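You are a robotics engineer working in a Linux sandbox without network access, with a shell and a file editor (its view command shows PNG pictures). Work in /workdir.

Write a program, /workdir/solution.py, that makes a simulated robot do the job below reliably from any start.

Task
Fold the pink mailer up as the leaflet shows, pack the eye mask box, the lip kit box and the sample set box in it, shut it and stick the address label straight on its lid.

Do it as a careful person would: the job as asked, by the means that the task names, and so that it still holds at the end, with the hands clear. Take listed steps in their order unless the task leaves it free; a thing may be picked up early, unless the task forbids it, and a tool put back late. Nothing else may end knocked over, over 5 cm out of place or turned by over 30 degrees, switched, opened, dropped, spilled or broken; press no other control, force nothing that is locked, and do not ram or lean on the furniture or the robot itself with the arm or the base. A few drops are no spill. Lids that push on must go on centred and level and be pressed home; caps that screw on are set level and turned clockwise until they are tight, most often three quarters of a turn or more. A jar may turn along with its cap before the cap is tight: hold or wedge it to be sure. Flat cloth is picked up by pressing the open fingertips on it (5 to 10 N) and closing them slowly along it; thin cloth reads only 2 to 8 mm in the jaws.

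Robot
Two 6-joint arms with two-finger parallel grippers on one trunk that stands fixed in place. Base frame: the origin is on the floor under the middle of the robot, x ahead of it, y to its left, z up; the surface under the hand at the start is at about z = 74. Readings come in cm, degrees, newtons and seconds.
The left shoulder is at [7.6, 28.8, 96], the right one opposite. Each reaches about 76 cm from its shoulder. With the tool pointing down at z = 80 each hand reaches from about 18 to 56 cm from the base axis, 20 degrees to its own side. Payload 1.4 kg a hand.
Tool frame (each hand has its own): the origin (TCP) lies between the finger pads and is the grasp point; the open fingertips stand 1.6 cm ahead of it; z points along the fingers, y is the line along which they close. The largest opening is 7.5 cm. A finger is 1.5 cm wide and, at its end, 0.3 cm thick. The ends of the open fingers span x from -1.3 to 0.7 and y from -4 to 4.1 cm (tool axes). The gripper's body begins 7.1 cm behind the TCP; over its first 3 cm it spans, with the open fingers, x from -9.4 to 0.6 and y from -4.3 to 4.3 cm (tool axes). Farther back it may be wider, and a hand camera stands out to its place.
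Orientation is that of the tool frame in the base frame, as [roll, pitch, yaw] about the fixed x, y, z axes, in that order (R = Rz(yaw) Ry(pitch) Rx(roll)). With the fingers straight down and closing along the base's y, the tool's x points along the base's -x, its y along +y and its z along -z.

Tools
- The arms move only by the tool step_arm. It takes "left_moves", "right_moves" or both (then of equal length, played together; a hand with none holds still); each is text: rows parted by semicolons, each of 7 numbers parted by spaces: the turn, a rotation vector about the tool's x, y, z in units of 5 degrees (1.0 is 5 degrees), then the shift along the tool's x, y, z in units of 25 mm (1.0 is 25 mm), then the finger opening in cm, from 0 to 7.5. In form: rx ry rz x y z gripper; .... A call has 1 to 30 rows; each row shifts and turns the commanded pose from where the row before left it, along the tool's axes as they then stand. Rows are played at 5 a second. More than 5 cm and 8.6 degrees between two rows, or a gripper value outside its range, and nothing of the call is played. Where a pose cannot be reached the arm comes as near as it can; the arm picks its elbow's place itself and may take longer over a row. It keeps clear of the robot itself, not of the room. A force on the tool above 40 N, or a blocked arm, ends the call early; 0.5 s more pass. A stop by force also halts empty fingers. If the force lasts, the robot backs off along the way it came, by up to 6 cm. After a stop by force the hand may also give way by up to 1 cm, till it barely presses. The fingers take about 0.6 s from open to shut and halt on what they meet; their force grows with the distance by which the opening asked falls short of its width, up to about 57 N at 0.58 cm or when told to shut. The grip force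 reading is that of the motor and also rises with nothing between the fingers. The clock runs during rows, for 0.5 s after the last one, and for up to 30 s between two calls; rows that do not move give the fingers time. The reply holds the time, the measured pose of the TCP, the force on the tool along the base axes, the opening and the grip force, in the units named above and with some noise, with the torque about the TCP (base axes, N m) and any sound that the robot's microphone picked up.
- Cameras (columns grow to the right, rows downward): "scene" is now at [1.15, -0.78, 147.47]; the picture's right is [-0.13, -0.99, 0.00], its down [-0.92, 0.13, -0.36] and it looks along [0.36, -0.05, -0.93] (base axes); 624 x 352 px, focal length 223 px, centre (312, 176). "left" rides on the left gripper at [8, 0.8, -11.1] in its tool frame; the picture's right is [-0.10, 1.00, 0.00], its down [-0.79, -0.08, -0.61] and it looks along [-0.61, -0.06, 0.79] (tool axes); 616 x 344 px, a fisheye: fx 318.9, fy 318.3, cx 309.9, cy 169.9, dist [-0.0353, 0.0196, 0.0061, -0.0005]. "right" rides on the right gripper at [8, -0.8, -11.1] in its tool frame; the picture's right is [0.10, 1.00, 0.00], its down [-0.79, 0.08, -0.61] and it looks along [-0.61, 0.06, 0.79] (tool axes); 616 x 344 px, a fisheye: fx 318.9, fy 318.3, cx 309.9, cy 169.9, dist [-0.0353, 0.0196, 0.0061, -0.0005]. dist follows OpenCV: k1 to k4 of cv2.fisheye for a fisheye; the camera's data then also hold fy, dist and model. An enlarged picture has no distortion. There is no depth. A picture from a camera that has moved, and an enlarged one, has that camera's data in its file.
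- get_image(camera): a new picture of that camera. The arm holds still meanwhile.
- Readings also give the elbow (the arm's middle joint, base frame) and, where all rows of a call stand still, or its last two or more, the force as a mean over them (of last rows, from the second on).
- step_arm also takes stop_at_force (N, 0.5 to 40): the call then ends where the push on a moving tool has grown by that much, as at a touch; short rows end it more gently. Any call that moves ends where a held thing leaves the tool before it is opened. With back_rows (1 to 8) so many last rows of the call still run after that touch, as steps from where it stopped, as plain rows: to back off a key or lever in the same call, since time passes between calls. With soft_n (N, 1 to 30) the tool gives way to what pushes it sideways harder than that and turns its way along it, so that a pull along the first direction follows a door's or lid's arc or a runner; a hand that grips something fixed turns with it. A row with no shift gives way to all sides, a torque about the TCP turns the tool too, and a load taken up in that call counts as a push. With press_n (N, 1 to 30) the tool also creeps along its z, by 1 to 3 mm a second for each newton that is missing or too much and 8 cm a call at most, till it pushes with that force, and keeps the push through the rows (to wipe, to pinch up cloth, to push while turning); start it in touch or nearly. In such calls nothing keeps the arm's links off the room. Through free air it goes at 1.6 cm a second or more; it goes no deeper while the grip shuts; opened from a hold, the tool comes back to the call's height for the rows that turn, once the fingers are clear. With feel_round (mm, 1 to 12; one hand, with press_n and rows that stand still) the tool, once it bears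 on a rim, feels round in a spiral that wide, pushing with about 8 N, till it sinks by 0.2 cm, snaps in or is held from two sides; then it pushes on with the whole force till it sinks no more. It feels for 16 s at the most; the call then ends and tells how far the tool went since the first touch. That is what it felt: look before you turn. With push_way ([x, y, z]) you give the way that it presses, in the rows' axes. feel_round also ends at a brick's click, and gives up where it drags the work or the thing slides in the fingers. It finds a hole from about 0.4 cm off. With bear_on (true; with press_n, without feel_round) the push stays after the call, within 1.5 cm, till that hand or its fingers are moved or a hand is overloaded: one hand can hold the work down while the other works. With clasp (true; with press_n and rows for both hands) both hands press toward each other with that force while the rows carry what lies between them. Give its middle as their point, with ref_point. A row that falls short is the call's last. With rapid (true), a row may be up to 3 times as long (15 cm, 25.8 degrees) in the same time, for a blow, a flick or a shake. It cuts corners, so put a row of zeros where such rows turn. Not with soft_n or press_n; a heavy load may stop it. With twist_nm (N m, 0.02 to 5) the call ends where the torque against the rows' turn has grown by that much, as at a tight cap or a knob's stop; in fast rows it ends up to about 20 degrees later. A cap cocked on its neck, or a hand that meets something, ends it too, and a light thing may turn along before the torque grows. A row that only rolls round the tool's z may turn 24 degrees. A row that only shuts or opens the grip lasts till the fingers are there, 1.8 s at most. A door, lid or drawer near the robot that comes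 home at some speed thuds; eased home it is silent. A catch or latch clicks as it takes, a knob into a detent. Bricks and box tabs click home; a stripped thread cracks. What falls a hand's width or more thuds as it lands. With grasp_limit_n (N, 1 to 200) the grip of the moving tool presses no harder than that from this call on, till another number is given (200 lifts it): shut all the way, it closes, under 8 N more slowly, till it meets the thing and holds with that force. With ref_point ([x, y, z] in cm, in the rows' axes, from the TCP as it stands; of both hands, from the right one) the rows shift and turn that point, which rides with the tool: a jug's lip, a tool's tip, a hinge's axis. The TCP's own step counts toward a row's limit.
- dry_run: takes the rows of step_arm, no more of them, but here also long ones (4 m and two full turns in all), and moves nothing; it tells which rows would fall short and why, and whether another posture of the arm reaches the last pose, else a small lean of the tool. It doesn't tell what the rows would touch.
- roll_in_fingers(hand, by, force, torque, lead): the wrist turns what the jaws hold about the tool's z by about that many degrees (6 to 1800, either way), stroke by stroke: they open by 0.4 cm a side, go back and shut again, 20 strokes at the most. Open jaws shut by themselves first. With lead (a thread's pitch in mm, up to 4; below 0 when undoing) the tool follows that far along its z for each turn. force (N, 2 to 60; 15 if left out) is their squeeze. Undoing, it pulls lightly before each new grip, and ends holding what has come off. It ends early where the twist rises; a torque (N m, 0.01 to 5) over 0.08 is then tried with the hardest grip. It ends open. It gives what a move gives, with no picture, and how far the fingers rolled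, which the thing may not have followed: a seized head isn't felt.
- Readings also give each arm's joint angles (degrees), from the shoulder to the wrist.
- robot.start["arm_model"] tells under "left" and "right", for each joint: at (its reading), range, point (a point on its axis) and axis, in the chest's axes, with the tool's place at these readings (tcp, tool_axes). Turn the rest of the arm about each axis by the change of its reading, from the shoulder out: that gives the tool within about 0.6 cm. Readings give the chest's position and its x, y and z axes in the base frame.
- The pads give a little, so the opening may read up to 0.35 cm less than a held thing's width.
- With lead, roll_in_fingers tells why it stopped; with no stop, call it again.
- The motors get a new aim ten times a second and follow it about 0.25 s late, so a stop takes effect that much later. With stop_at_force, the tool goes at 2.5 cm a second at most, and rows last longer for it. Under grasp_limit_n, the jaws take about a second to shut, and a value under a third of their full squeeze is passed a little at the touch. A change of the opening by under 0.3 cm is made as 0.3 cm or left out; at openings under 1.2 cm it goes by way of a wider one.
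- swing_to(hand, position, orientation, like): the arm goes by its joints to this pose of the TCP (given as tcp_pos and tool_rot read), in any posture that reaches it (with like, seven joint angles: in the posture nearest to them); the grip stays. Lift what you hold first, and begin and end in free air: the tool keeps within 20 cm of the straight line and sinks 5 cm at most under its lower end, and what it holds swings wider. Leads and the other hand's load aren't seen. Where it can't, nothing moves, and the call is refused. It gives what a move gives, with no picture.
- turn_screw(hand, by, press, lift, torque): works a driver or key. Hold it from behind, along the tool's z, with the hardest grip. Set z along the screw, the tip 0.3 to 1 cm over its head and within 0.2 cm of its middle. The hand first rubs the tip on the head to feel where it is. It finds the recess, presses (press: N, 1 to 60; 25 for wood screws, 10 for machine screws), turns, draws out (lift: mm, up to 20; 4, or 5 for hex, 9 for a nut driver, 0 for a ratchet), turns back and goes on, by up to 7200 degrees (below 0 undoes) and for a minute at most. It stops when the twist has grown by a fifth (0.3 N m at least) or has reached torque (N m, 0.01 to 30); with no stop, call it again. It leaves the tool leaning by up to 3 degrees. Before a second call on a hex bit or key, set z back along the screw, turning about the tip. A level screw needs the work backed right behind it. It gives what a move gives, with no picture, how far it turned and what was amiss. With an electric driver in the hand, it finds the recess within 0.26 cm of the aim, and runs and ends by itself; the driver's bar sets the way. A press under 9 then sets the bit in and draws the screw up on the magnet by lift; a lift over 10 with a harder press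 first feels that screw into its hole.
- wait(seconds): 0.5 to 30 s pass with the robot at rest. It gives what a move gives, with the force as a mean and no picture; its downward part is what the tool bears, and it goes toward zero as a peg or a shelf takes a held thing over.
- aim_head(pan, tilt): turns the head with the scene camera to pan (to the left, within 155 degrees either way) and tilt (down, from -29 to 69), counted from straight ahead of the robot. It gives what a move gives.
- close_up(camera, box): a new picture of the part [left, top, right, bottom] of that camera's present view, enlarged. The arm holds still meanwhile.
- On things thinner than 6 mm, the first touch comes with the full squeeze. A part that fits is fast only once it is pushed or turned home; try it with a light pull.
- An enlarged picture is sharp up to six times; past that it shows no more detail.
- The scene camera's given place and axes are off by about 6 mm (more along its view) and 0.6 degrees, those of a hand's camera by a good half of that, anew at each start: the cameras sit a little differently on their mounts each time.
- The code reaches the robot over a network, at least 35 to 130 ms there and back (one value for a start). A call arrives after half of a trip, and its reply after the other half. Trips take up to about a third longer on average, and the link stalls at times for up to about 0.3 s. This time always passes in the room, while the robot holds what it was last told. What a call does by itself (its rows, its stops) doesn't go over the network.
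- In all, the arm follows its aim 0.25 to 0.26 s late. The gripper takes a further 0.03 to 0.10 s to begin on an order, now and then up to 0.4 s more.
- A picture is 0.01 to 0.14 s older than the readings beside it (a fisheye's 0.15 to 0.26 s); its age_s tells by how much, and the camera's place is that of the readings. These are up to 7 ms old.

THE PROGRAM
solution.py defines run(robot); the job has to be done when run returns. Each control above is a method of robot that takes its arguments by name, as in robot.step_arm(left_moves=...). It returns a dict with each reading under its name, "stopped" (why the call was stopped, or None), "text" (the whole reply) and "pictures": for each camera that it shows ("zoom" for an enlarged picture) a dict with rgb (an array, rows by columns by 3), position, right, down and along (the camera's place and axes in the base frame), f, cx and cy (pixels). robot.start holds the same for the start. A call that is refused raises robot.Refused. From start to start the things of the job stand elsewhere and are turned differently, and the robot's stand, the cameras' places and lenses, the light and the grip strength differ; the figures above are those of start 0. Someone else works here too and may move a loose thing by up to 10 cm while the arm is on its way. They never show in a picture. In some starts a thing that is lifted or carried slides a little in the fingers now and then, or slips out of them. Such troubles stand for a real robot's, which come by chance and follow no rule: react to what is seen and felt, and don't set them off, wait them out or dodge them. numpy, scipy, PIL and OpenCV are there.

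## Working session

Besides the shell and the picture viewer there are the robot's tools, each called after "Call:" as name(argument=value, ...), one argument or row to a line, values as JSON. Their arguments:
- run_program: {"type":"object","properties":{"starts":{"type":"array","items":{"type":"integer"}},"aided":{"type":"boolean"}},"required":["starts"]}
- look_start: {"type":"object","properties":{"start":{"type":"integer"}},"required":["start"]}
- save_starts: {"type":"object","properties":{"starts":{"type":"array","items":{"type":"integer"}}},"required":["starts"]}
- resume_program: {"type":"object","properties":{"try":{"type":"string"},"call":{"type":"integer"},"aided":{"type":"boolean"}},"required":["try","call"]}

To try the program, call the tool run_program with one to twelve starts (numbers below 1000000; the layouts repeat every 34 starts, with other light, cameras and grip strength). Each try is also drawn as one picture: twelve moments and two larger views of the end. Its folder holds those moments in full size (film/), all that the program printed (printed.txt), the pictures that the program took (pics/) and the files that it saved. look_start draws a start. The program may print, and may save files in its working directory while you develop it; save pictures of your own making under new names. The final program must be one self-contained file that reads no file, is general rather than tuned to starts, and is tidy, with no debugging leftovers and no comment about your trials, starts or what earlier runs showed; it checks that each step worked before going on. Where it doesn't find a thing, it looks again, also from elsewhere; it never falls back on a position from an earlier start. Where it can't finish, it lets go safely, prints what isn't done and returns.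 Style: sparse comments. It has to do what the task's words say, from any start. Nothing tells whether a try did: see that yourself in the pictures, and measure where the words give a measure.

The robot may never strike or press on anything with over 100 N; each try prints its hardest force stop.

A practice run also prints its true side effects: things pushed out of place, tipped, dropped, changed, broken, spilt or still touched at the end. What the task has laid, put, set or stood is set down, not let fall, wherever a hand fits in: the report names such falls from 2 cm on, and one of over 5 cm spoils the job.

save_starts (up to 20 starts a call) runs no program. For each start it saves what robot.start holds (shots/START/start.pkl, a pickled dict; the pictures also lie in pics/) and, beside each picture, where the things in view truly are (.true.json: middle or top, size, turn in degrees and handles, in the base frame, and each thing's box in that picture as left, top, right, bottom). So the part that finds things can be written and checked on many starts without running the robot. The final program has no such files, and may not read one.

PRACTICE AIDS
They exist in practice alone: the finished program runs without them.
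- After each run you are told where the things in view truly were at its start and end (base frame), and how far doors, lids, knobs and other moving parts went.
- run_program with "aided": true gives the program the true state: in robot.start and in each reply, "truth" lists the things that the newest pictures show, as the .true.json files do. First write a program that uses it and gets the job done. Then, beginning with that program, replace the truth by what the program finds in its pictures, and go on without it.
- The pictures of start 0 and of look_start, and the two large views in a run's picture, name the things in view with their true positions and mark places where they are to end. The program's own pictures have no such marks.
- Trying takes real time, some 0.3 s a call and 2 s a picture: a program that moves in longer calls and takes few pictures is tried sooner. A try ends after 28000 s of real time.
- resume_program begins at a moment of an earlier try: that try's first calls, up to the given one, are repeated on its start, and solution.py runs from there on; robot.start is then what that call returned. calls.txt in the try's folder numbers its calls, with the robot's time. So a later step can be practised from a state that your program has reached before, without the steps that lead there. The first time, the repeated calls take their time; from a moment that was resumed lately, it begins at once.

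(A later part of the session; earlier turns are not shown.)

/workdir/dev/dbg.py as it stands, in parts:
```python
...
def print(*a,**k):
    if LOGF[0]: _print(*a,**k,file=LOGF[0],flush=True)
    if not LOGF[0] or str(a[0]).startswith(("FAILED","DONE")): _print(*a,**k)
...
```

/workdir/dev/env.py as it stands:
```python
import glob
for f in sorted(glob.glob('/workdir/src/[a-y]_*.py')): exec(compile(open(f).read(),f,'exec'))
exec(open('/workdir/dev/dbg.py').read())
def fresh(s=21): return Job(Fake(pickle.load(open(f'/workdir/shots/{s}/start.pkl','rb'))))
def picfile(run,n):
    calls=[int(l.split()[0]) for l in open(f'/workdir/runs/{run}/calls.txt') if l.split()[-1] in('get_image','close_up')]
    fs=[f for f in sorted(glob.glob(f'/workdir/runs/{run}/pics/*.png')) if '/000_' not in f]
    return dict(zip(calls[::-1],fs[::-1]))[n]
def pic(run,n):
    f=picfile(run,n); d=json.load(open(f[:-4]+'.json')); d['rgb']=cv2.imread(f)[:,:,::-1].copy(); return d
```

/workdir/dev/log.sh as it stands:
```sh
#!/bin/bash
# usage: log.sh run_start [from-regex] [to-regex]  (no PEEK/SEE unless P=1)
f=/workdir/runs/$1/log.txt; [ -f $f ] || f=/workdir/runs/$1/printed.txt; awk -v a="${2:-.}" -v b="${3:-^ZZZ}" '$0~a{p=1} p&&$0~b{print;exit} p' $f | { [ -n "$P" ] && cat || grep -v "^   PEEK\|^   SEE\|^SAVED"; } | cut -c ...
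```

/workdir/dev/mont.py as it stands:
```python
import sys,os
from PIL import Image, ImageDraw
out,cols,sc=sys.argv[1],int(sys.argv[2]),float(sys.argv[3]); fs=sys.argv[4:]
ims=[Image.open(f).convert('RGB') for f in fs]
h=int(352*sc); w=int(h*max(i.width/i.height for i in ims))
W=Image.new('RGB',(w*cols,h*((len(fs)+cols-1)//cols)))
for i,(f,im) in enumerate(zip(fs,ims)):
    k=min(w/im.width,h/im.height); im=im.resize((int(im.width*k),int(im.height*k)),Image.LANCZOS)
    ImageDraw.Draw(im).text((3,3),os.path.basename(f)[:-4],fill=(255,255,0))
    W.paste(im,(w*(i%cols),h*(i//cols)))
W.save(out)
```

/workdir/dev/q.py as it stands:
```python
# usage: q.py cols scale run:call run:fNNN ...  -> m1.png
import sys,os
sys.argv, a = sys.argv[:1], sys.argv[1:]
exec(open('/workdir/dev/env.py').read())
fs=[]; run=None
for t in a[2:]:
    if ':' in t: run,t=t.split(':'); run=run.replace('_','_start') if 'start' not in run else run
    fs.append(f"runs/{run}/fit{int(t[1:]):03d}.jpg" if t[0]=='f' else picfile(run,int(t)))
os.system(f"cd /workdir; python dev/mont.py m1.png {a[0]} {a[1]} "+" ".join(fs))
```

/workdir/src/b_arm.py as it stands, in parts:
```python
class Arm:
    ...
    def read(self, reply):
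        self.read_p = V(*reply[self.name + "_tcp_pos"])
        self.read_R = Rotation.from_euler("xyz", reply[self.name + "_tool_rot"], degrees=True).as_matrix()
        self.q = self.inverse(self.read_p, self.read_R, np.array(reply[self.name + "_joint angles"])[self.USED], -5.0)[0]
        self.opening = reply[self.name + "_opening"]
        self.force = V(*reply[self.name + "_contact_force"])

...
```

```bash
cd /workdir && for s in 5 10; do echo "=== $s"; P=1 W=230 dev/log.sh 090_start$s "STEP left_side" "FAILED" | awk '/SEE [0-9]+ under/{n++} {a[NR]=$0; if(/SEE [0-9]+ under/) last=NR} END{for(i=last-2;i<=last+4;i++) print a[i]}'; done; grep -h "places" runs/090_start5/log.txt runs/090_start10/log.txt;  for s in 3 11 13 14 17 18 19; do grep -h "under M\|pressed M" runs/090_start$s/log.txt | head -4 | sed -E 's/ear[BF][LR]=[0-9.]+ //g; s/wing[LR]=[-0-9.]+//g' | cut -c1-150; done
```

```text
=== 5
   SEE 118 ear M=([38.9,-16.1,74.1],-87.0,0) back~=86 earBL=93.8 earBR=92.4 earFL=147.7 earFR=92.8 front=90.6
   LOOK 122 (38.6,-16.3,-86) moved [-0.  -0.3] 2 share 0.79/142 err [-0.26 -0.24] 1 z0.0 tilt0 front=89/91 back=85/85 lid=-1/-1 wingR=-8/-8 earBL=94/94 earFL=85 | earBR=92.4 earFR=92.8
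   SEE 126 under M=([39.1,-17.2,74.1],-89.0,0) back=85 earBR=92.6 earFR=92.7 front=90.4 innerL=10.4 outerL=13.4 topL=11.2
   PEEK 128 pressed M=([39.1,-17.1,74.1],-89.0,0) back~=83 earBL=108.6 earBR=92.6 earFL=110.8 earFR=92.7 front=90.3 innerL=18.4 topL=155.7
   PEEK 134 low M=([39.0,-16.7,74.1],-89.0,0) back~=84 earBL=108.5 earBR=92 earFL=109.2 earFR=92.2 front=90.3 innerL=27.6 topL=151.1
   PEEK 137 tilt M=([38.8,-16.7,75.1],-86.0,5) back~=77 earBL=106.8 earBR=90 earFL=101.7 earFR=90.7 front=90 innerL=42.7 outerL=-2.9 outerR=5.5 topL=137.2
   PEEK 140 open M=([38.9,-16.4,74.1],-87.0,0) back~=85 earBL=93.9 earBR=91.3 earFL=81.1 earFR=91.7 front=89.9 innerL=17 outerL=2.9 topL=90.2
=== 10
   LOOK 207 (39.2,-4.2,-87) moved [0.3 0.4] -1 share 0.88/158 err [0.08 0.25] -0 z0.1 tilt0 front=89/87 back=88/87 lid=0/0 | earBL=89.7 earFL=89.7 innerL=99.6 topL=80.8
   LOOK 209 (38.6,3.4,-92) moved [-0.4  0.4] 0 share 0.80/153 err [0.06 0.26] 0 z0.1 tilt1 front=88/87 back=87/87 lid=0/-0 earBR=88 earFR=92/92 | earBL=89.9 earFL=89.9 innerL=99.2
   SEE 213 under M=([38.5,3.2,74.2],-93.0,0) back~=89 earBL=89.9 earFL=89.9 earFR=91.9 front=87.1 innerL=99 outerL=90.3 topL=81.4
   PEEK 215 pressed M=([38.5,3.2,74.1],-93.0,0) back~=88 earBL=89.9 earBR=89 earFL=89.9 earFR=91.9 front~=88 innerL=99 outerL=90.4 topL=81.4
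   PEEK 221 low M=([38.5,3.2,74.1],-93.0,0) back~=88 earBL=89.9 earBR=89 earFL=89.9 earFR=91.9 front=87.1 innerL=99 outerL=90.4 topL=81.4
   PEEK 224 tilt M=([38.8,4.0,74.4],-92.0,2) back~=91 earBL=89.6 earBR=89.5 earFL=89.6 earFR=89.3 front=88.1 innerL=99.4 outerL=90.1 topL=81.0
   PEEK 227 open M=([38.8,3.4,74.1],-92.0,0) back~=88 earBL=89.9 earBR=89.1 earFL=89.9 earFR=88.2 front=88.1 innerL=98.8 outerL=90.4 topL=81.6
STEP choose_places
   places [-2.  0.] -16
SAVED choose_places call 27 t None
STEP choose_places
   places [0. 0.] -4
SAVED choose_places call 27 t None
   SEE 265 under M=([40.1,-13.7,74.1],-91.0,0) back=84.2 front=89.4 innerL=9.8 outerL=12.3 topL=10.6
   PEEK 267 pressed M=([40.1,-13.6,74.1],-91.0,0) back~=84 front=89.3 innerL=10 outerL=87.8 topL=89.2
   SEE 295 under M=([39.3,3.6,74.3],-92.0,1) back=86.8 front=89.5 innerL=99.6 innerR=8.5 outerL=90.3 outerR=16.1 topL=80.8 topR=9.4
   PEEK 297 pressed M=([39.4,3.6,74.2],-92.0,1) back~=88 front~=90 innerL=99.6 innerR=13.5 outerL=90.3 outerR=88.1 topL=80.8 topR=98.5
   SEE 169 under M=([38.5,-7.9,74.1],-89.0,0) back=86.3 front=87.9 innerL=10.1 outerL=14.1 topL=11.0
   PEEK 171 pressed M=([38.5,-7.8,74.1],-89.0,0) back~=87 front=87.8 innerL=9 outerL=87.4 topL=96.8
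   SEE 193 under M=([38.2,3.7,74.3],-92.0,1) back=87.6 front=87.9 innerL=97.9 innerR=8.3 outerL=90.3 outerR=17.7 topL=82.6 topR=9.2
   PEEK 195 pressed M=([38.3,3.7,74.1],-92.0,0) back~=88 front~=88 innerL=97.9 innerR=10.5 outerL=90.3 outerR=88.1 topL=82.6 topR=98.7
   SEE 150 under M=([38.9,-11.4,74.1],-89.0,0) back=89.8 front=88.8 innerL=11.2 outerL=10.9 topL=12.0
   PEEK 152 pressed M=([38.9,-11.4,74.1],-89.0,0) back~=90 front=88.8 innerL=9.2 outerL=86.2 topL=95.3
   SEE 180 under M=([38.4,4.0,74.3],-91.0,1) back=89 front=88.1 innerL=98.8 innerR=8.7 outerL=90.4 outerR=15.6 topL=81.6 topR=9.5
   PEEK 182 pressed M=([38.4,4.0,74.2],-91.0,1) back~=88 front~=88 innerL=98.8 innerR=13.1 outerL=90.4 outerR=87.7 topL=81.6 topR=97.5
   SEE 156 under M=([39.2,-5.2,74.1],-87.0,0) back=88.9 front=88.5 innerL=9.8 outerL=14.4 topL=10.7
   PEEK 158 pressed M=([39.2,-5.2,74.1],-87.0,0) back~=90 front=88.5 innerL=11.8 outerL=86.7 topL=95.1
   SEE 182 under M=([39.7,4.7,74.3],-90.0,1) back=87 front=86.6 innerL=98 innerR=9.9 outerL=90.4 outerR=13.3 topL=82.4 topR=10.7
   PEEK 184 pressed M=([39.5,4.4,74.3],-90.0,1) back~=88 front~=88 innerL=98.4 innerR=8.6 outerL=90.4 outerR=88.6 topL=82.1 topR=95.8
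   SEE 152 under M=([38.3,-5.4,74.1],-88.0,0) back=87.8 front=88.3 innerL=11.4 outerL=13.1 topL=12.3
   PEEK 154 pressed M=([38.3,-5.4,74.1],-88.0,0) back~=88 front=88.3 innerL=10.3 outerL=86.2 topL=95.0
   SEE 176 under M=([37.9,3.4,74.2],-91.0,1) back=87.9 front=88.4 innerL=98.3 innerR=8.7 outerL=90.3 outerR=16.2 topL=82.1 topR=9.5
   PEEK 178 pressed M=([38.0,3.4,74.2],-91.0,1) back~=88 front~=88 innerL=98.3 innerR=12.5 outerL=90.3 outerR=87.8 topL=82.1 topR=97.9
   SEE 125 under M=([38.3,-11.3,74.1],-88.0,0) back=86.3 front=88.4 innerL=10.5 outerL=14.8 topL=11.5
   PEEK 127 pressed M=([38.3,-11.3,74.1],-88.0,0) back~=87 front=88.4 innerL=10.7 outerL=86.3 topL=94.7
   SEE 149 under M=([38.1,3.9,74.3],-92.0,1) back=87.2 front=88.5 innerL=96.3 innerR=7.8 outerL=90.3 outerR=18.1 topL=84.2 topR=8.7
   PEEK 151 pressed M=([38.2,3.9,74.2],-92.0,1) back~=88 front~=89 innerL=96.4 innerR=14.1 outerL=90.3 outerR=87.4 topL=84.1 topR=95.3
   SEE 131 under M=([39.6,-5.3,74.1],-89.0,0) back=85.6 front=88.4 innerL=11 outerL=12.8 topL=11.8
   PEEK 133 pressed M=([39.6,-5.3,74.1],-89.0,0) back~=86 front=88.4 innerL=12.1 outerL=84.5 topL=91.3
   SEE 161 under M=([39.1,4.1,74.2],-92.0,1) back=87.1 front=88.5 innerL=95.8 innerR=9.9 outerL=90.3 outerR=16.4 topL=84.7 topR=10.8
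   PEEK 163 pressed M=([39.1,4.1,74.2],-92.0,0) back~=88 front~=91 innerL=95.8 innerR=13 outerL=90.4 outerR=88.4 topL=84.6 topR=98.6
```

```bash
cd /workdir && python dev/q.py 3 0.85 090_5:126 128 090_19:131 090_10:213 215 090_19:161
```

```text
Traceback (most recent call last):
  File "/workdir/dev/q.py", line 8, in <module>
    fs.append(f"runs/{run}/fit{int(t[1:]):03d}.jpg" if t[0]=='f' else picfile(run,int(t)))
                                                                      ~~~~~~~^^^^^^^^^^^^
  File "<string>", line 8, in picfile
KeyError: 213
```

View /workdir/m1.png

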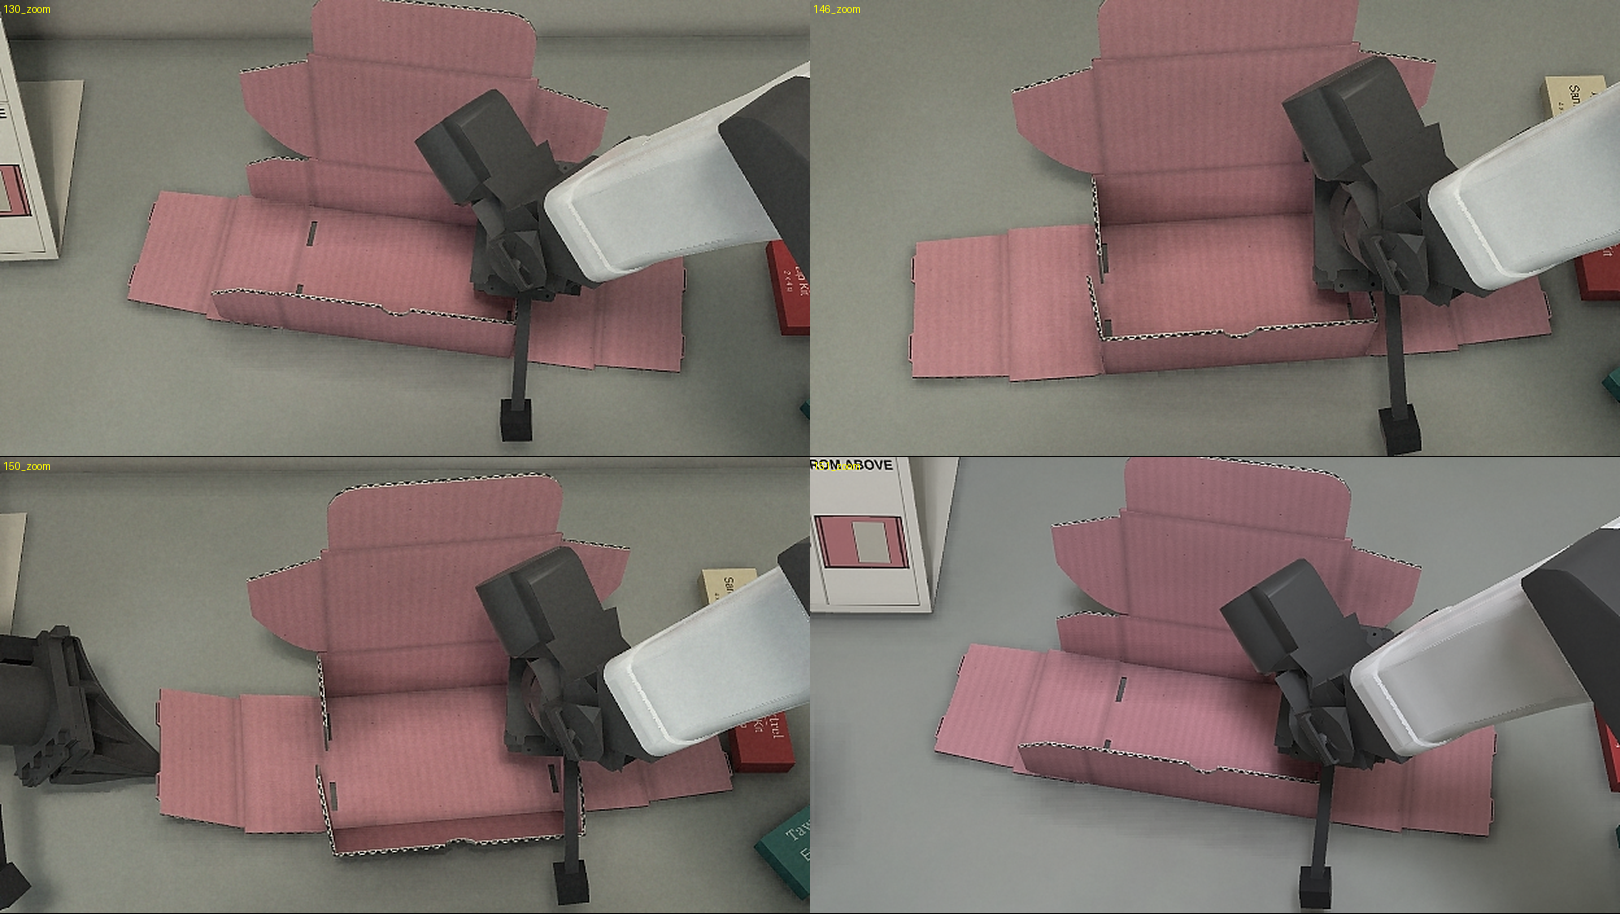

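Call:
run_program(
  starts=[10,12,15,16],
  aided=true,
)

```text
start 10: the program ran to its end; ended at 305 s after 139 calls; force stops 0; side effects: parcel right front ear is still touched; parcel right back ear is still touched; picture: runs/091_start10/film.png
truly, at the start (base frame, cm): pink mailer middle [34.0, 19.6, 74.1], turned -98.0 degrees; eye mask box middle [31.1, -13.4, 74.8], turned 109.0 degrees; pink mailer inside top [34.4, 19.6, 74.3], turned -98.0 degrees; lip kit box middle [32.4, -26.3, 74.8], turned -60.0 degrees; sample set box middle [54.7, -2.1, 74.8], turned 85.0 degrees; address label middle [34.7, 56.2, 81.5], turned -57.0 degrees; pink mailer left front ear middle [26.9, 32.4, 74.1], turned to -0.0 degrees (shut 90.0, open 0.0); pink mailer front wall middle [25.1, 20.9, 74.1], turned to -0.0 degrees (shut 90.0, open 0.0); pink mailer right inner wall middle [31.1, 0.4, 74.1], turned to 0.0 degrees (shut 90.0, open 0.0); pink mailer left outer wall middle [35.8, 32.0, 74.1], turned to -0.0 degrees (shut 90.0, open 0.0); pink mailer right wall top middle [31.6, 3.8, 74.1], turned to 0.0 degrees (shut 90.0, open 0.0); pink mailer left wall top middle [36.3, 35.4, 74.1], turned to 0.0 degrees (shut 90.0, open 0.0); pink mailer right outer wall middle [32.1, 7.2, 74.1], turned to -0.0 degrees (shut 90.0, open 0.0); pink mailer left inner wall middle [36.8, 38.8, 74.1], turned to 0.0 degrees (shut 90.0, open 0.0); pink mailer right front ear middle [23.4, 9.4, 74.1], turned to -0.0 degrees (shut 90.0, open 0.0); pink mailer left back ear middle [44.5, 29.8, 74.1], turned to 0.0 degrees (shut 90.0, open 0.0)
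truly, at the end (base frame, cm): pink mailer middle [42.0, 0.0, 74.1], turned -99.0 degrees; eye mask box middle [41.7, -33.1, 74.8], turned 179.0 degrees; pink mailer inside top [42.4, -0.1, 74.3], turned -99.0 degrees; lip kit box middle [30.1, -32.5, 74.8], turned -1.0 degrees; sample set box middle [52.9, -33.0, 74.8], turned 2.0 degrees; address label middle [34.7, 56.2, 81.5], turned -57.0 degrees; pink mailer right front ear middle [37.4, -8.4, 77.2], turned to 90.2 degrees (shut 90.0, open 0.0); pink mailer right back ear middle [44.0, -9.4, 77.2], turned to 90.2 degrees (shut 90.0, open 0.0); pink mailer right outer wall middle [40.1, -12.4, 74.2], turned to 0.1 degrees (shut 90.0, open 0.0); pink mailer right wall top middle [39.6, -15.8, 74.2], turned to 0.6 degrees (shut 90.0, open 0.0); pink mailer front wall middle [36.2, 0.9, 77.3], turned to 89.7 degrees (shut 90.0, open 0.0); pink mailer right inner wall middle [39.1, -19.2, 74.2], turned to 0.4 degrees (shut 90.0, open 0.0); pink mailer back wall middle [47.9, -0.9, 77.3], turned to 88.5 degrees (shut 90.0, open 0.0); pink mailer right lid wing middle [46.7, -11.4, 86.3], turned to -1.4 degrees (shut 90.0, open 0.0); pink mailer lid middle [48.2, -0.9, 86.2], turned to -0.8 degrees (shut 90.0, open 0.0); pink mailer left front ear middle [37.9, 12.4, 77.2], turned to 1.3 degrees (shut 90.0, open 0.0)
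truly, parts that move: pink mailer left front ear turns from 90 (shut) to 0 (open) degrees: -0 at the start, -0 to 1.4 on the way, 1.3 at the end; pink mailer front wall turns from 90 (shut) to 0 (open) degrees: -0 at the start, -0 to 89.8 on the way, 89.7 at the end; pink mailer right inner wall turns from 90 (shut) to 0 (open) degrees: 0 at the start, 0 to 0.4 on the way, 0.4 at the end; pink mailer left outer wall turns from 90 (shut) to 0 (open) degrees: -0 at the start, -0 to 1.4 on the way, 0.3 at the end; pink mailer right wall top turns from 90 (shut) to 0 (open) degrees: 0 at the start, 0 to 0.6 on the way, 0.6 at the end; pink mailer left wall top turns from 90 (shut) to 0 (open) degrees: 0 at the start, 0 to 1.2 on the way, 1.1 at the end; pink mailer right outer wall turns from 90 (shut) to 0 (open) degrees: -0 at the start, -1.9 to 0.4 on the way, 0.1 at the end; pink mailer left inner wall turns from 90 (shut) to 0 (open) degrees: 0 at the start, 0 to 0.7 on the way, 0.7 at the end
DONE

start 12: the program ran to its end; ended at 248 s after 120 calls; force stops 0; side effects: parcel right back ear is still touched; picture: runs/091_start12/film.png
truly, at the start (base frame, cm): pink mailer middle [38.6, 5.5, 74.1], turned -127.0 degrees; eye mask box middle [31.8, -35.0, 74.8], turned -57.0 degrees; pink mailer inside top [38.9, 5.2, 74.3], turned -127.0 degrees; lip kit box middle [45.5, -26.2, 74.8], turned 126.0 degrees; sample set box middle [32.3, -23.3, 74.8], turned -89.0 degrees; address label middle [23.9, 45.1, 81.5], turned -78.0 degrees; pink mailer front wall middle [31.4, 10.9, 74.1], turned to 0.0 degrees (shut 90.0, open 0.0); pink mailer right front ear middle [24.5, 1.5, 74.1], turned to -0.0 degrees (shut 90.0, open 0.0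); pink mailer right outer wall middle [31.1, -4.5, 74.1], turned to -0.0 degrees (shut 90.0, open 0.0); pink mailer left front ear middle [38.5, 20.1, 74.1], turned to -0.0 degrees (shut 90.0, open 0.0); pink mailer left outer wall middle [46.1, 15.5, 74.1], turned to -0.0 degrees (shut 90.0, open 0.0); pink mailer back wall middle [45.8, 0.0, 74.1], turned to -0.0 degrees (shut 90.0, open 0.0); pink mailer right wall top middle [29.0, -7.3, 74.1], turned to 0.0 degrees (shut 90.0, open 0.0); pink mailer left wall top middle [48.2, 18.2, 74.1], turned to 0.0 degrees (shut 90.0, open 0.0); pink mailer right back ear middle [38.7, -9.2, 74.1], turned to 0.0 degrees (shut 90.0, open 0.0); pink mailer right inner wall middle [26.9, -10.0, 74.1], turned to 0.0 degrees (shut 90.0, open 0.0)
truly, at the end (base frame, cm): pink mailer middle [43.4, 0.5, 74.1], turned -99.0 degrees; eye mask box middle [31.8, -35.0, 74.8], turned -57.0 degrees; pink mailer inside top [43.8, 0.4, 74.3], turned -99.0 degrees; lip kit box middle [42.5, -31.1, 74.8], turned 173.0 degrees; sample set box middle [52.7, -31.8, 74.8], turned 0.0 degrees; address label middle [23.9, 45.1, 81.5], turned -78.0 degrees; pink mailer right back ear middle [45.5, -8.9, 77.3], turned to 90.5 degrees (shut 90.0, open 0.0); pink mailer right outer wall middle [41.5, -11.9, 74.2], turned to 0.0 degrees (shut 90.0, open 0.0); pink mailer right front ear middle [36.3, -7.5, 78.2], turned to 90.6 degrees (shut 90.0, open 0.0); pink mailer right wall top middle [41.0, -15.3, 74.2], turned to 0.2 degrees (shut 90.0, open 0.0); pink mailer back wall middle [49.5, -0.5, 77.3], turned to 86.1 degrees (shut 90.0, open 0.0); pink mailer right inner wall middle [40.4, -18.7, 74.2], turned to 0.2 degrees (shut 90.0, open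 0.0); pink mailer right lid wing middle [48.6, -11.0, 86.2], turned to -1.4 degrees (shut 90.0, open 0.0); pink mailer front wall middle [35.6, 1.7, 76.5], turned to 50.2 degrees (shut 90.0, open 0.0); pink mailer lid middle [50.1, -0.6, 86.2], turned to -0.6 degrees (shut 90.0, open 0.0); pink mailer tuck flap middle [50.8, -0.7, 94.7], turned to 0.0 degrees (shut 90.0, open 0.0)
truly, parts that move: pink mailer front wall turns from 90 (shut) to 0 (open) degrees: 0 at the start, 0 to 88.5 on the way, 50.2 at the end; pink mailer right front ear turns from 90 (shut) to 0 (open) degrees: -0 at the start, -0 to 172 on the way, 90.6 at the end; pink mailer right outer wall turns from 90 (shut) to 0 (open) degrees: -0 at the start, -0.2 to 0.2 on the way, 0 at the end; pink mailer left front ear turns from 90 (shut) to 0 (open) degrees: -0 at the start, -0 to 1.4 on the way, 1.3 at the end; pink mailer left outer wall turns from 90 (shut) to 0 (open) degrees: -0 at the start, -0 to 2.2 on the way, 0.3 at the end; pink mailer back wall turns from 90 (shut) to 0 (open) degrees: -0 at the start, -1.2 to 137.3 on the way, 86.1 at the end; pink mailer right wall top turns from 90 (shut) to 0 (open) degrees: 0 at the start, 0 to 0.2 on the way, 0.2 at the end; pink mailer left wall top turns from 90 (shut) to 0 (open) degrees: 0 at the start, 0 to 1.2 on the way, 1.1 at the end
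DONE

start 15: the program ran to its end; ended at 296 s after 148 calls; force stops 0; side effects: parcel right front ear is still touched; parcel right back ear is still touched; picture: runs/091_start15/film.png
truly, at the start (base frame, cm): pink mailer middle [35.6, 5.3, 74.1], turned -76.0 degrees; eye mask box middle [36.7, -26.2, 74.8], turned -53.0 degrees; pink mailer inside top [36.0, 5.4, 74.3], turned -76.0 degrees; lip kit box middle [51.4, -26.2, 74.8], turned 109.0 degrees; sample set box middle [55.5, -15.7, 74.8], turned 99.0 degrees; address label middle [33.4, 37.5, 81.5], turned -75.0 degrees; pink mailer left outer wall middle [32.7, 17.5, 74.1], turned to -0.0 degrees (shut 90.0, open 0.0); pink mailer left front ear middle [24.2, 14.5, 74.1], turned to -0.0 degrees (shut 90.0, open 0.0); pink mailer front wall middle [26.9, 3.2, 74.1], turned to 0.0 degrees (shut 90.0, open 0.0); pink mailer left wall top middle [31.8, 20.8, 74.1], turned to 0.0 degrees (shut 90.0, open 0.0); pink mailer left back ear middle [41.5, 18.7, 74.1], turned to 0.0 degrees (shut 90.0, open 0.0); pink mailer left inner wall middle [31.0, 24.2, 74.1], turned to 0.0 degrees (shut 90.0, open 0.0); pink mailer back wall middle [44.4, 7.5, 74.1], turned to -0.0 degrees (shut 90.0, open 0.0); pink mailer right outer wall middle [38.6, -6.8, 74.1], turned to -0.0 degrees (shut 90.0, open 0.0); pink mailer right front ear middle [29.7, -8.1, 74.1], turned to -0.0 degrees (shut 90.0, open 0.0); pink mailer left lid wing middle [50.6, 19.8, 74.1], turned to 0.0 degrees (shut 90.0, open 0.0)
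truly, at the end (base frame, cm): pink mailer middle [42.2, -0.7, 74.1], turned -100.0 degrees; eye mask box middle [30.2, -34.9, 74.8], turned 0.0 degrees; pink mailer inside top [42.6, -0.8, 74.3], turned -100.0 degrees; lip kit box middle [42.2, -34.5, 74.8], turned -180.0 degrees; sample set box middle [53.0, -34.6, 74.8], turned -1.0 degrees; address label middle [33.4, 37.5, 81.5], turned -75.0 degrees; pink mailer right front ear middle [37.3, -8.9, 77.2], turned to 90.5 degrees (shut 90.0, open 0.0); pink mailer right back ear middle [43.9, -10.2, 77.3], turned to 90.4 degrees (shut 90.0, open 0.0); pink mailer right outer wall middle [39.9, -13.0, 74.1], turned to 0.0 degrees (shut 90.0, open 0.0); pink mailer right wall top middle [39.3, -16.4, 74.2], turned to 0.9 degrees (shut 90.0, open 0.0); pink mailer front wall middle [36.4, 0.4, 77.3], turned to 89.7 degrees (shut 90.0, open 0.0); pink mailer right inner wall middle [38.7, -19.8, 74.2], turned to 0.7 degrees (shut 90.0, open 0.0); pink mailer back wall middle [48.1, -1.8, 77.3], turned to 87.1 degrees (shut 90.0, open 0.0); pink mailer right lid wing middle [46.9, -12.3, 86.2], turned to -3.7 degrees (shut 90.0, open 0.0); pink mailer lid middle [48.7, -1.9, 86.2], turned to -0.7 degrees (shut 90.0, open 0.0); pink mailer tuck flap middle [49.2, -2.0, 94.7], turned to -0.0 degrees (shut 90.0, open 0.0)
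truly, parts that move: pink mailer left outer wall turns from 90 (shut) to 0 (open) degrees: -0 at the start, -0 to 1.1 on the way, 0.3 at the end; pink mailer left front ear turns from 90 (shut) to 0 (open) degrees: -0 at the start, -0 to 1.4 on the way, 1.3 at the end; pink mailer front wall turns from 90 (shut) to 0 (open) degrees: 0 at the start, 0 to 89.7 on the way, 89.7 at the end; pink mailer left wall top turns from 90 (shut) to 0 (open) degrees: 0 at the start, 0 to 1 on the way, 1 at the end; pink mailer left back ear turns from 90 (shut) to 0 (open) degrees: 0 at the start, -0.9 to 0 on the way, -0.9 at the end; pink mailer left inner wall turns from 90 (shut) to 0 (open) degrees: 0 at the start, 0 to 0.4 on the way, 0.4 at the end; pink mailer back wall turns from 90 (shut) to 0 (open) degrees: -0 at the start, -1.1 to 137.5 on the way, 87.1 at the end; pink mailer right outer wall turns from 90 (shut) to 0 (open) degrees: -0 at the start, -1.8 to 0.1 on the way, 0 at the end
DONE

start 16: the program ran to its end; ended at 252 s after 120 calls; force stops 0; side effects: parcel right front ear is still touched; parcel right back ear is still touched; picture: runs/091_start16/film.png
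truly, at the start (base frame, cm): pink mailer middle [38.5, 1.8, 74.1], turned -108.0 degrees; eye mask box middle [42.0, -28.5, 74.8], turned 6.0 degrees; pink mailer inside top [38.8, 1.6, 74.3], turned -108.0 degrees; lip kit box middle [43.9, -38.6, 74.8], turned -135.0 degrees; sample set box middle [62.3, -21.2, 74.8], turned -142.0 degrees; address label middle [33.3, 36.9, 81.5], turned -114.0 degrees; pink mailer front wall middle [29.9, 4.6, 74.1], turned to 0.0 degrees (shut 90.0, open 0.0); pink mailer left front ear middle [33.7, 15.6, 74.1], turned to -0.0 degrees (shut 90.0, open 0.0); pink mailer left outer wall middle [42.4, 13.6, 74.1], turned to -0.0 degrees (shut 90.0, open 0.0); pink mailer left wall top middle [43.5, 16.9, 74.1], turned to 0.0 degrees (shut 90.0, open 0.0); pink mailer right front ear middle [26.3, -6.5, 74.1], turned to -0.0 degrees (shut 90.0, open 0.0); pink mailer right inner wall middle [32.3, -16.7, 74.1], turned to 0.0 degrees (shut 90.0, open 0.0); pink mailer left inner wall middle [44.6, 20.2, 74.1], turned to 0.0 degrees (shut 90.0, open 0.0); pink mailer back wall middle [47.1, -1.1, 74.1], turned to -0.0 degrees (shut 90.0, open 0.0); pink mailer right wall top middle [33.4, -13.4, 74.1], turned to 0.0 degrees (shut 90.0, open 0.0); pink mailer left back ear middle [50.6, 10.0, 74.1], turned to 0.0 degrees (shut 90.0, open 0.0)
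truly, at the end (base frame, cm): pink mailer middle [43.9, 0.4, 74.1], turned -99.0 degrees; eye mask box middle [43.5, -39.8, 74.8], turned 1.0 degrees; pink mailer inside top [44.3, 0.4, 74.3], turned -99.0 degrees; lip kit box middle [31.3, -39.4, 74.8], turned -179.0 degrees; sample set box middle [53.9, -39.5, 74.8], turned -179.0 degrees; address label middle [33.3, 36.9, 81.5], turned -114.0 degrees; pink mailer right front ear middle [39.2, -7.9, 77.2], turned to 90.8 degrees (shut 90.0, open 0.0); pink mailer right back ear middle [45.9, -8.9, 77.3], turned to 90.8 degrees (shut 90.0, open 0.0); pink mailer right outer wall middle [41.9, -11.9, 74.2], turned to 0.0 degrees (shut 90.0, open 0.0); pink mailer right wall top middle [41.4, -15.4, 74.2], turned to 0.8 degrees (shut 90.0, open 0.0); pink mailer front wall middle [37.9, 1.4, 77.3], turned to 88.3 degrees (shut 90.0, open 0.0); pink mailer right inner wall middle [40.9, -18.7, 74.2], turned to 0.6 degrees (shut 90.0, open 0.0); pink mailer back wall middle [49.9, -0.5, 77.3], turned to 86.4 degrees (shut 90.0, open 0.0); pink mailer right lid wing middle [49.2, -11.0, 86.2], turned to -8.6 degrees (shut 90.0, open 0.0); pink mailer lid middle [50.5, -0.6, 86.2], turned to -0.6 degrees (shut 90.0, open 0.0); pink mailer tuck flap middle [51.1, -0.7, 94.7], turned to 0.0 degrees (shut 90.0, open 0.0)
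truly, parts that move: pink mailer front wall turns from 90 (shut) to 0 (open) degrees: 0 at the start, 0 to 88.5 on the way, 88.3 at the end; pink mailer left front ear turns from 90 (shut) to 0 (open) degrees: -0 at the start, -0 to 1.4 on the way, 1.2 at the end; pink mailer left outer wall turns from 90 (shut) to 0 (open) degrees: -0 at the start, -0 to 1.5 on the way, 0.2 at the end; pink mailer left wall top turns from 90 (shut) to 0 (open) degrees: 0 at the start, 0 to 1.1 on the way, 1 at the end; pink mailer right front ear turns from 90 (shut) to 0 (open) degrees: -0 at the start, -0 to 172 on the way, 90.8 at the end; pink mailer right inner wall turns from 90 (shut) to 0 (open) degrees: 0 at the start, 0 to 0.7 on the way, 0.6 at the end; pink mailer left inner wall turns from 90 (shut) to 0 (open) degrees: 0 at the start, 0 to 0.6 on the way, 0.6 at the end; pink mailer back wall turns from 90 (shut) to 0 (open) degrees: -0 at the start, -1.1 to 137.1 on the way, 86.4 at the end
DONE
```

```bash
cd /workdir && for s in 10 12 15 16; do echo "== $s"; grep "SPY\|both ears\|clamped" runs/091_start$s/log.txt | sed -E 's/M=\(.*\) //; s/wing.*//' | cut -c1-170; done
```

```text
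== 10
   SPY 123 before tip [ 8.89 -0.21  9.69] goal [ 8.94 -0.27  9.87] open 3.0 back~=77 earBR=87.1 earFR=96.1 front=89.6
   both ears 0.27
   SPY 127 light tip [8.79 1.36 2.49] goal [8.9 1.2 2.5] open 0.27 back=76.4 earBR=90.4 earFR=90.4 front=89.7
   clamped 0.21 1.783438939322545
   SPY 136 hard tip [8.73 0.8  1.34] goal [8.93 0.62 0.71] open 0.21 back=88.5 earBR=90.2 earFR=90.2 front=89.7
== 12
   SPY 105 before tip [ 9.15 -0.27  9.77] goal [ 9.2  -0.33  9.91] open 3.0 back~=79 earBR=88.9 earFR=95.8 front=87.1
   both ears 0.28
   SPY 109 light tip [9.06 1.38 2.4 ] goal [8.92 1.19 2.49] open 0.28 back=77.6 earBR=90.7 earFR=90.9 front=87.1
   clamped 0.2 1.42184568196212
   SPY 116 hard tip [9.05 0.95 1.6 ] goal [9.01 0.7  1.04] open 0.2 back=86.1 earBR=90.4 earFR=90.5 front=87.0
== 15
   SPY 115 before tip [ 8.61 -0.73  9.56] goal [ 8.9  -0.44  9.74] open 3.02 back~=76 earBR=89.7 earFR=96.2 front=89.6 
   both ears 0.26
   SPY 119 light tip [8.79 1.2  2.33] goal [8.89 1.2  2.5 ] open 0.26 back=77.1 earBR=90.6 earFR=90.4 front=89.6 
   clamped 0.29 2.635400998920653
   SPY 130 hard tip [8.47 1.07 1.75] goal [ 8.94  0.45 -0.16] open 0.29 back=82.5 earBR=94.3 earFR=94.2 front=89.7 
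   SPY 134 before tip [ 8.46 -4.73  8.72] goal [ 8.56 -4.54  8.76] open 2.99 back=79.4 earBR=89.9 earFR=95.4 front=89.7
   both ears 0.26
   SPY 138 light tip [8.72 1.19 2.41] goal [8.89 1.2  2.5 ] open 0.26 back=79.4 earBR=91.5 earFR=91.4 front=89.6 
   clamped 0.21 1.3999402423136669
   SPY 145 hard tip [8.7  0.69 1.64] goal [8.86 0.7  1.1 ] open 0.21 back=87.1 earBR=90.4 earFR=90.4 front=89.7 
== 16
   SPY 106 before tip [ 8.96 -0.34  9.73] goal [ 9.05 -0.32  9.82] open 3.01 back~=78 earBR=90.3 earFR=95.8 front=88.4 
   both ears 0.28
   SPY 110 light tip [8.89 1.29 2.45] goal [8.93 1.18 2.48] open 0.28 back=77.6 earBR=91.2 earFR=91.2 front=88.4 
   clamped 0.21 1.4389124607573973
   SPY 117 hard tip [8.88 0.81 1.62] goal [9.   0.65 1.03] open 0.21 back=86.3 earBR=90.8 earFR=90.9 front=88.3 
```

```bash
cd /workdir && python dev/q.py 3 0.85 091_10:f123 f127 f136 091_12:f105 f109 f116 091_15:f119 f130 f145
```

```text
(no output)
```

View /workdir/m1.png

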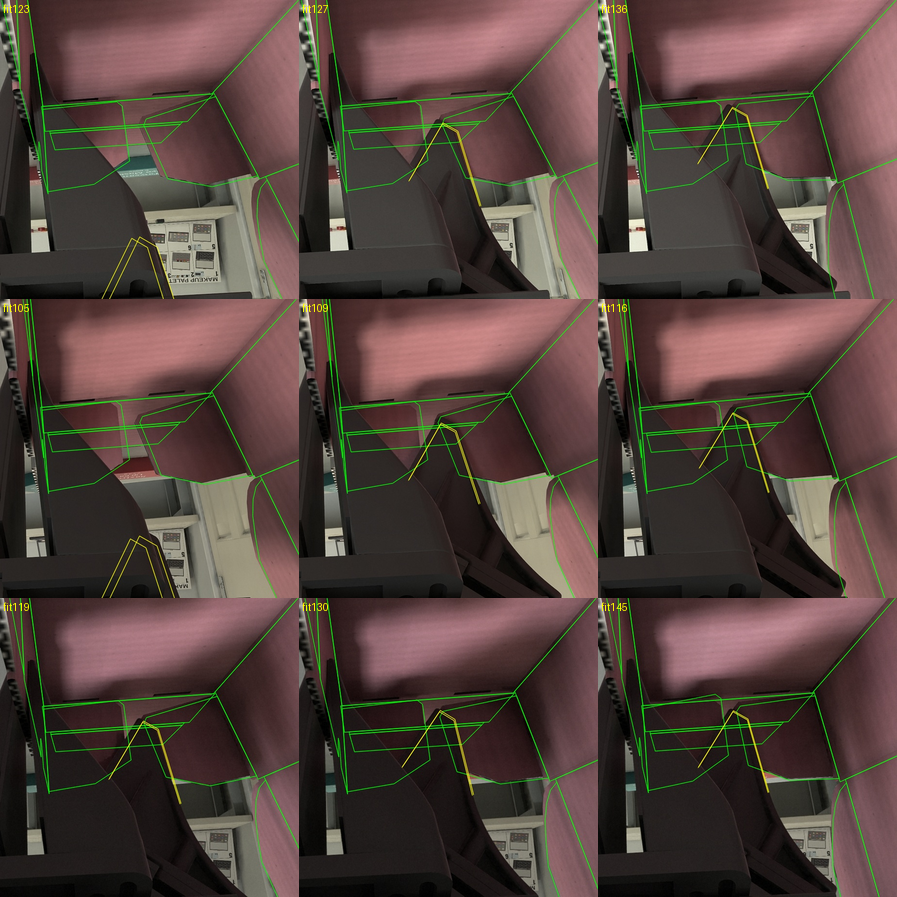

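```bash
cd /workdir && python - <<'E'
exec(open('dev/env.py').read())
ims=[]
for run,n in (("091_start12",105),("091_start12",109),("091_start12",116),("091_start15",119),("091_start15",130),("091_start10",136)):
    im=cv2.imread(picfile(run,n)); print(im.shape)
    im=(255*(im/255.)**0.55).astype(np.uint8)[::-1,::-1]
    h,w=im.shape[:2]; im=im[int(h*.25):int(h*.8),int(w*.2):int(w*.9)]
    ims.append(cv2.resize(im,None,fx=2.2,fy=2.2,interpolation=cv2.INTER_CUBIC))
cv2.imwrite("m1.png",np.vstack([np.hstack(ims[:3]),np.hstack(ims[3:])]))
E
```

```text
(616, 616, 3)
(616, 616, 3)
(616, 616, 3)
(616, 616, 3)
(616, 616, 3)
(616, 616, 3)
```

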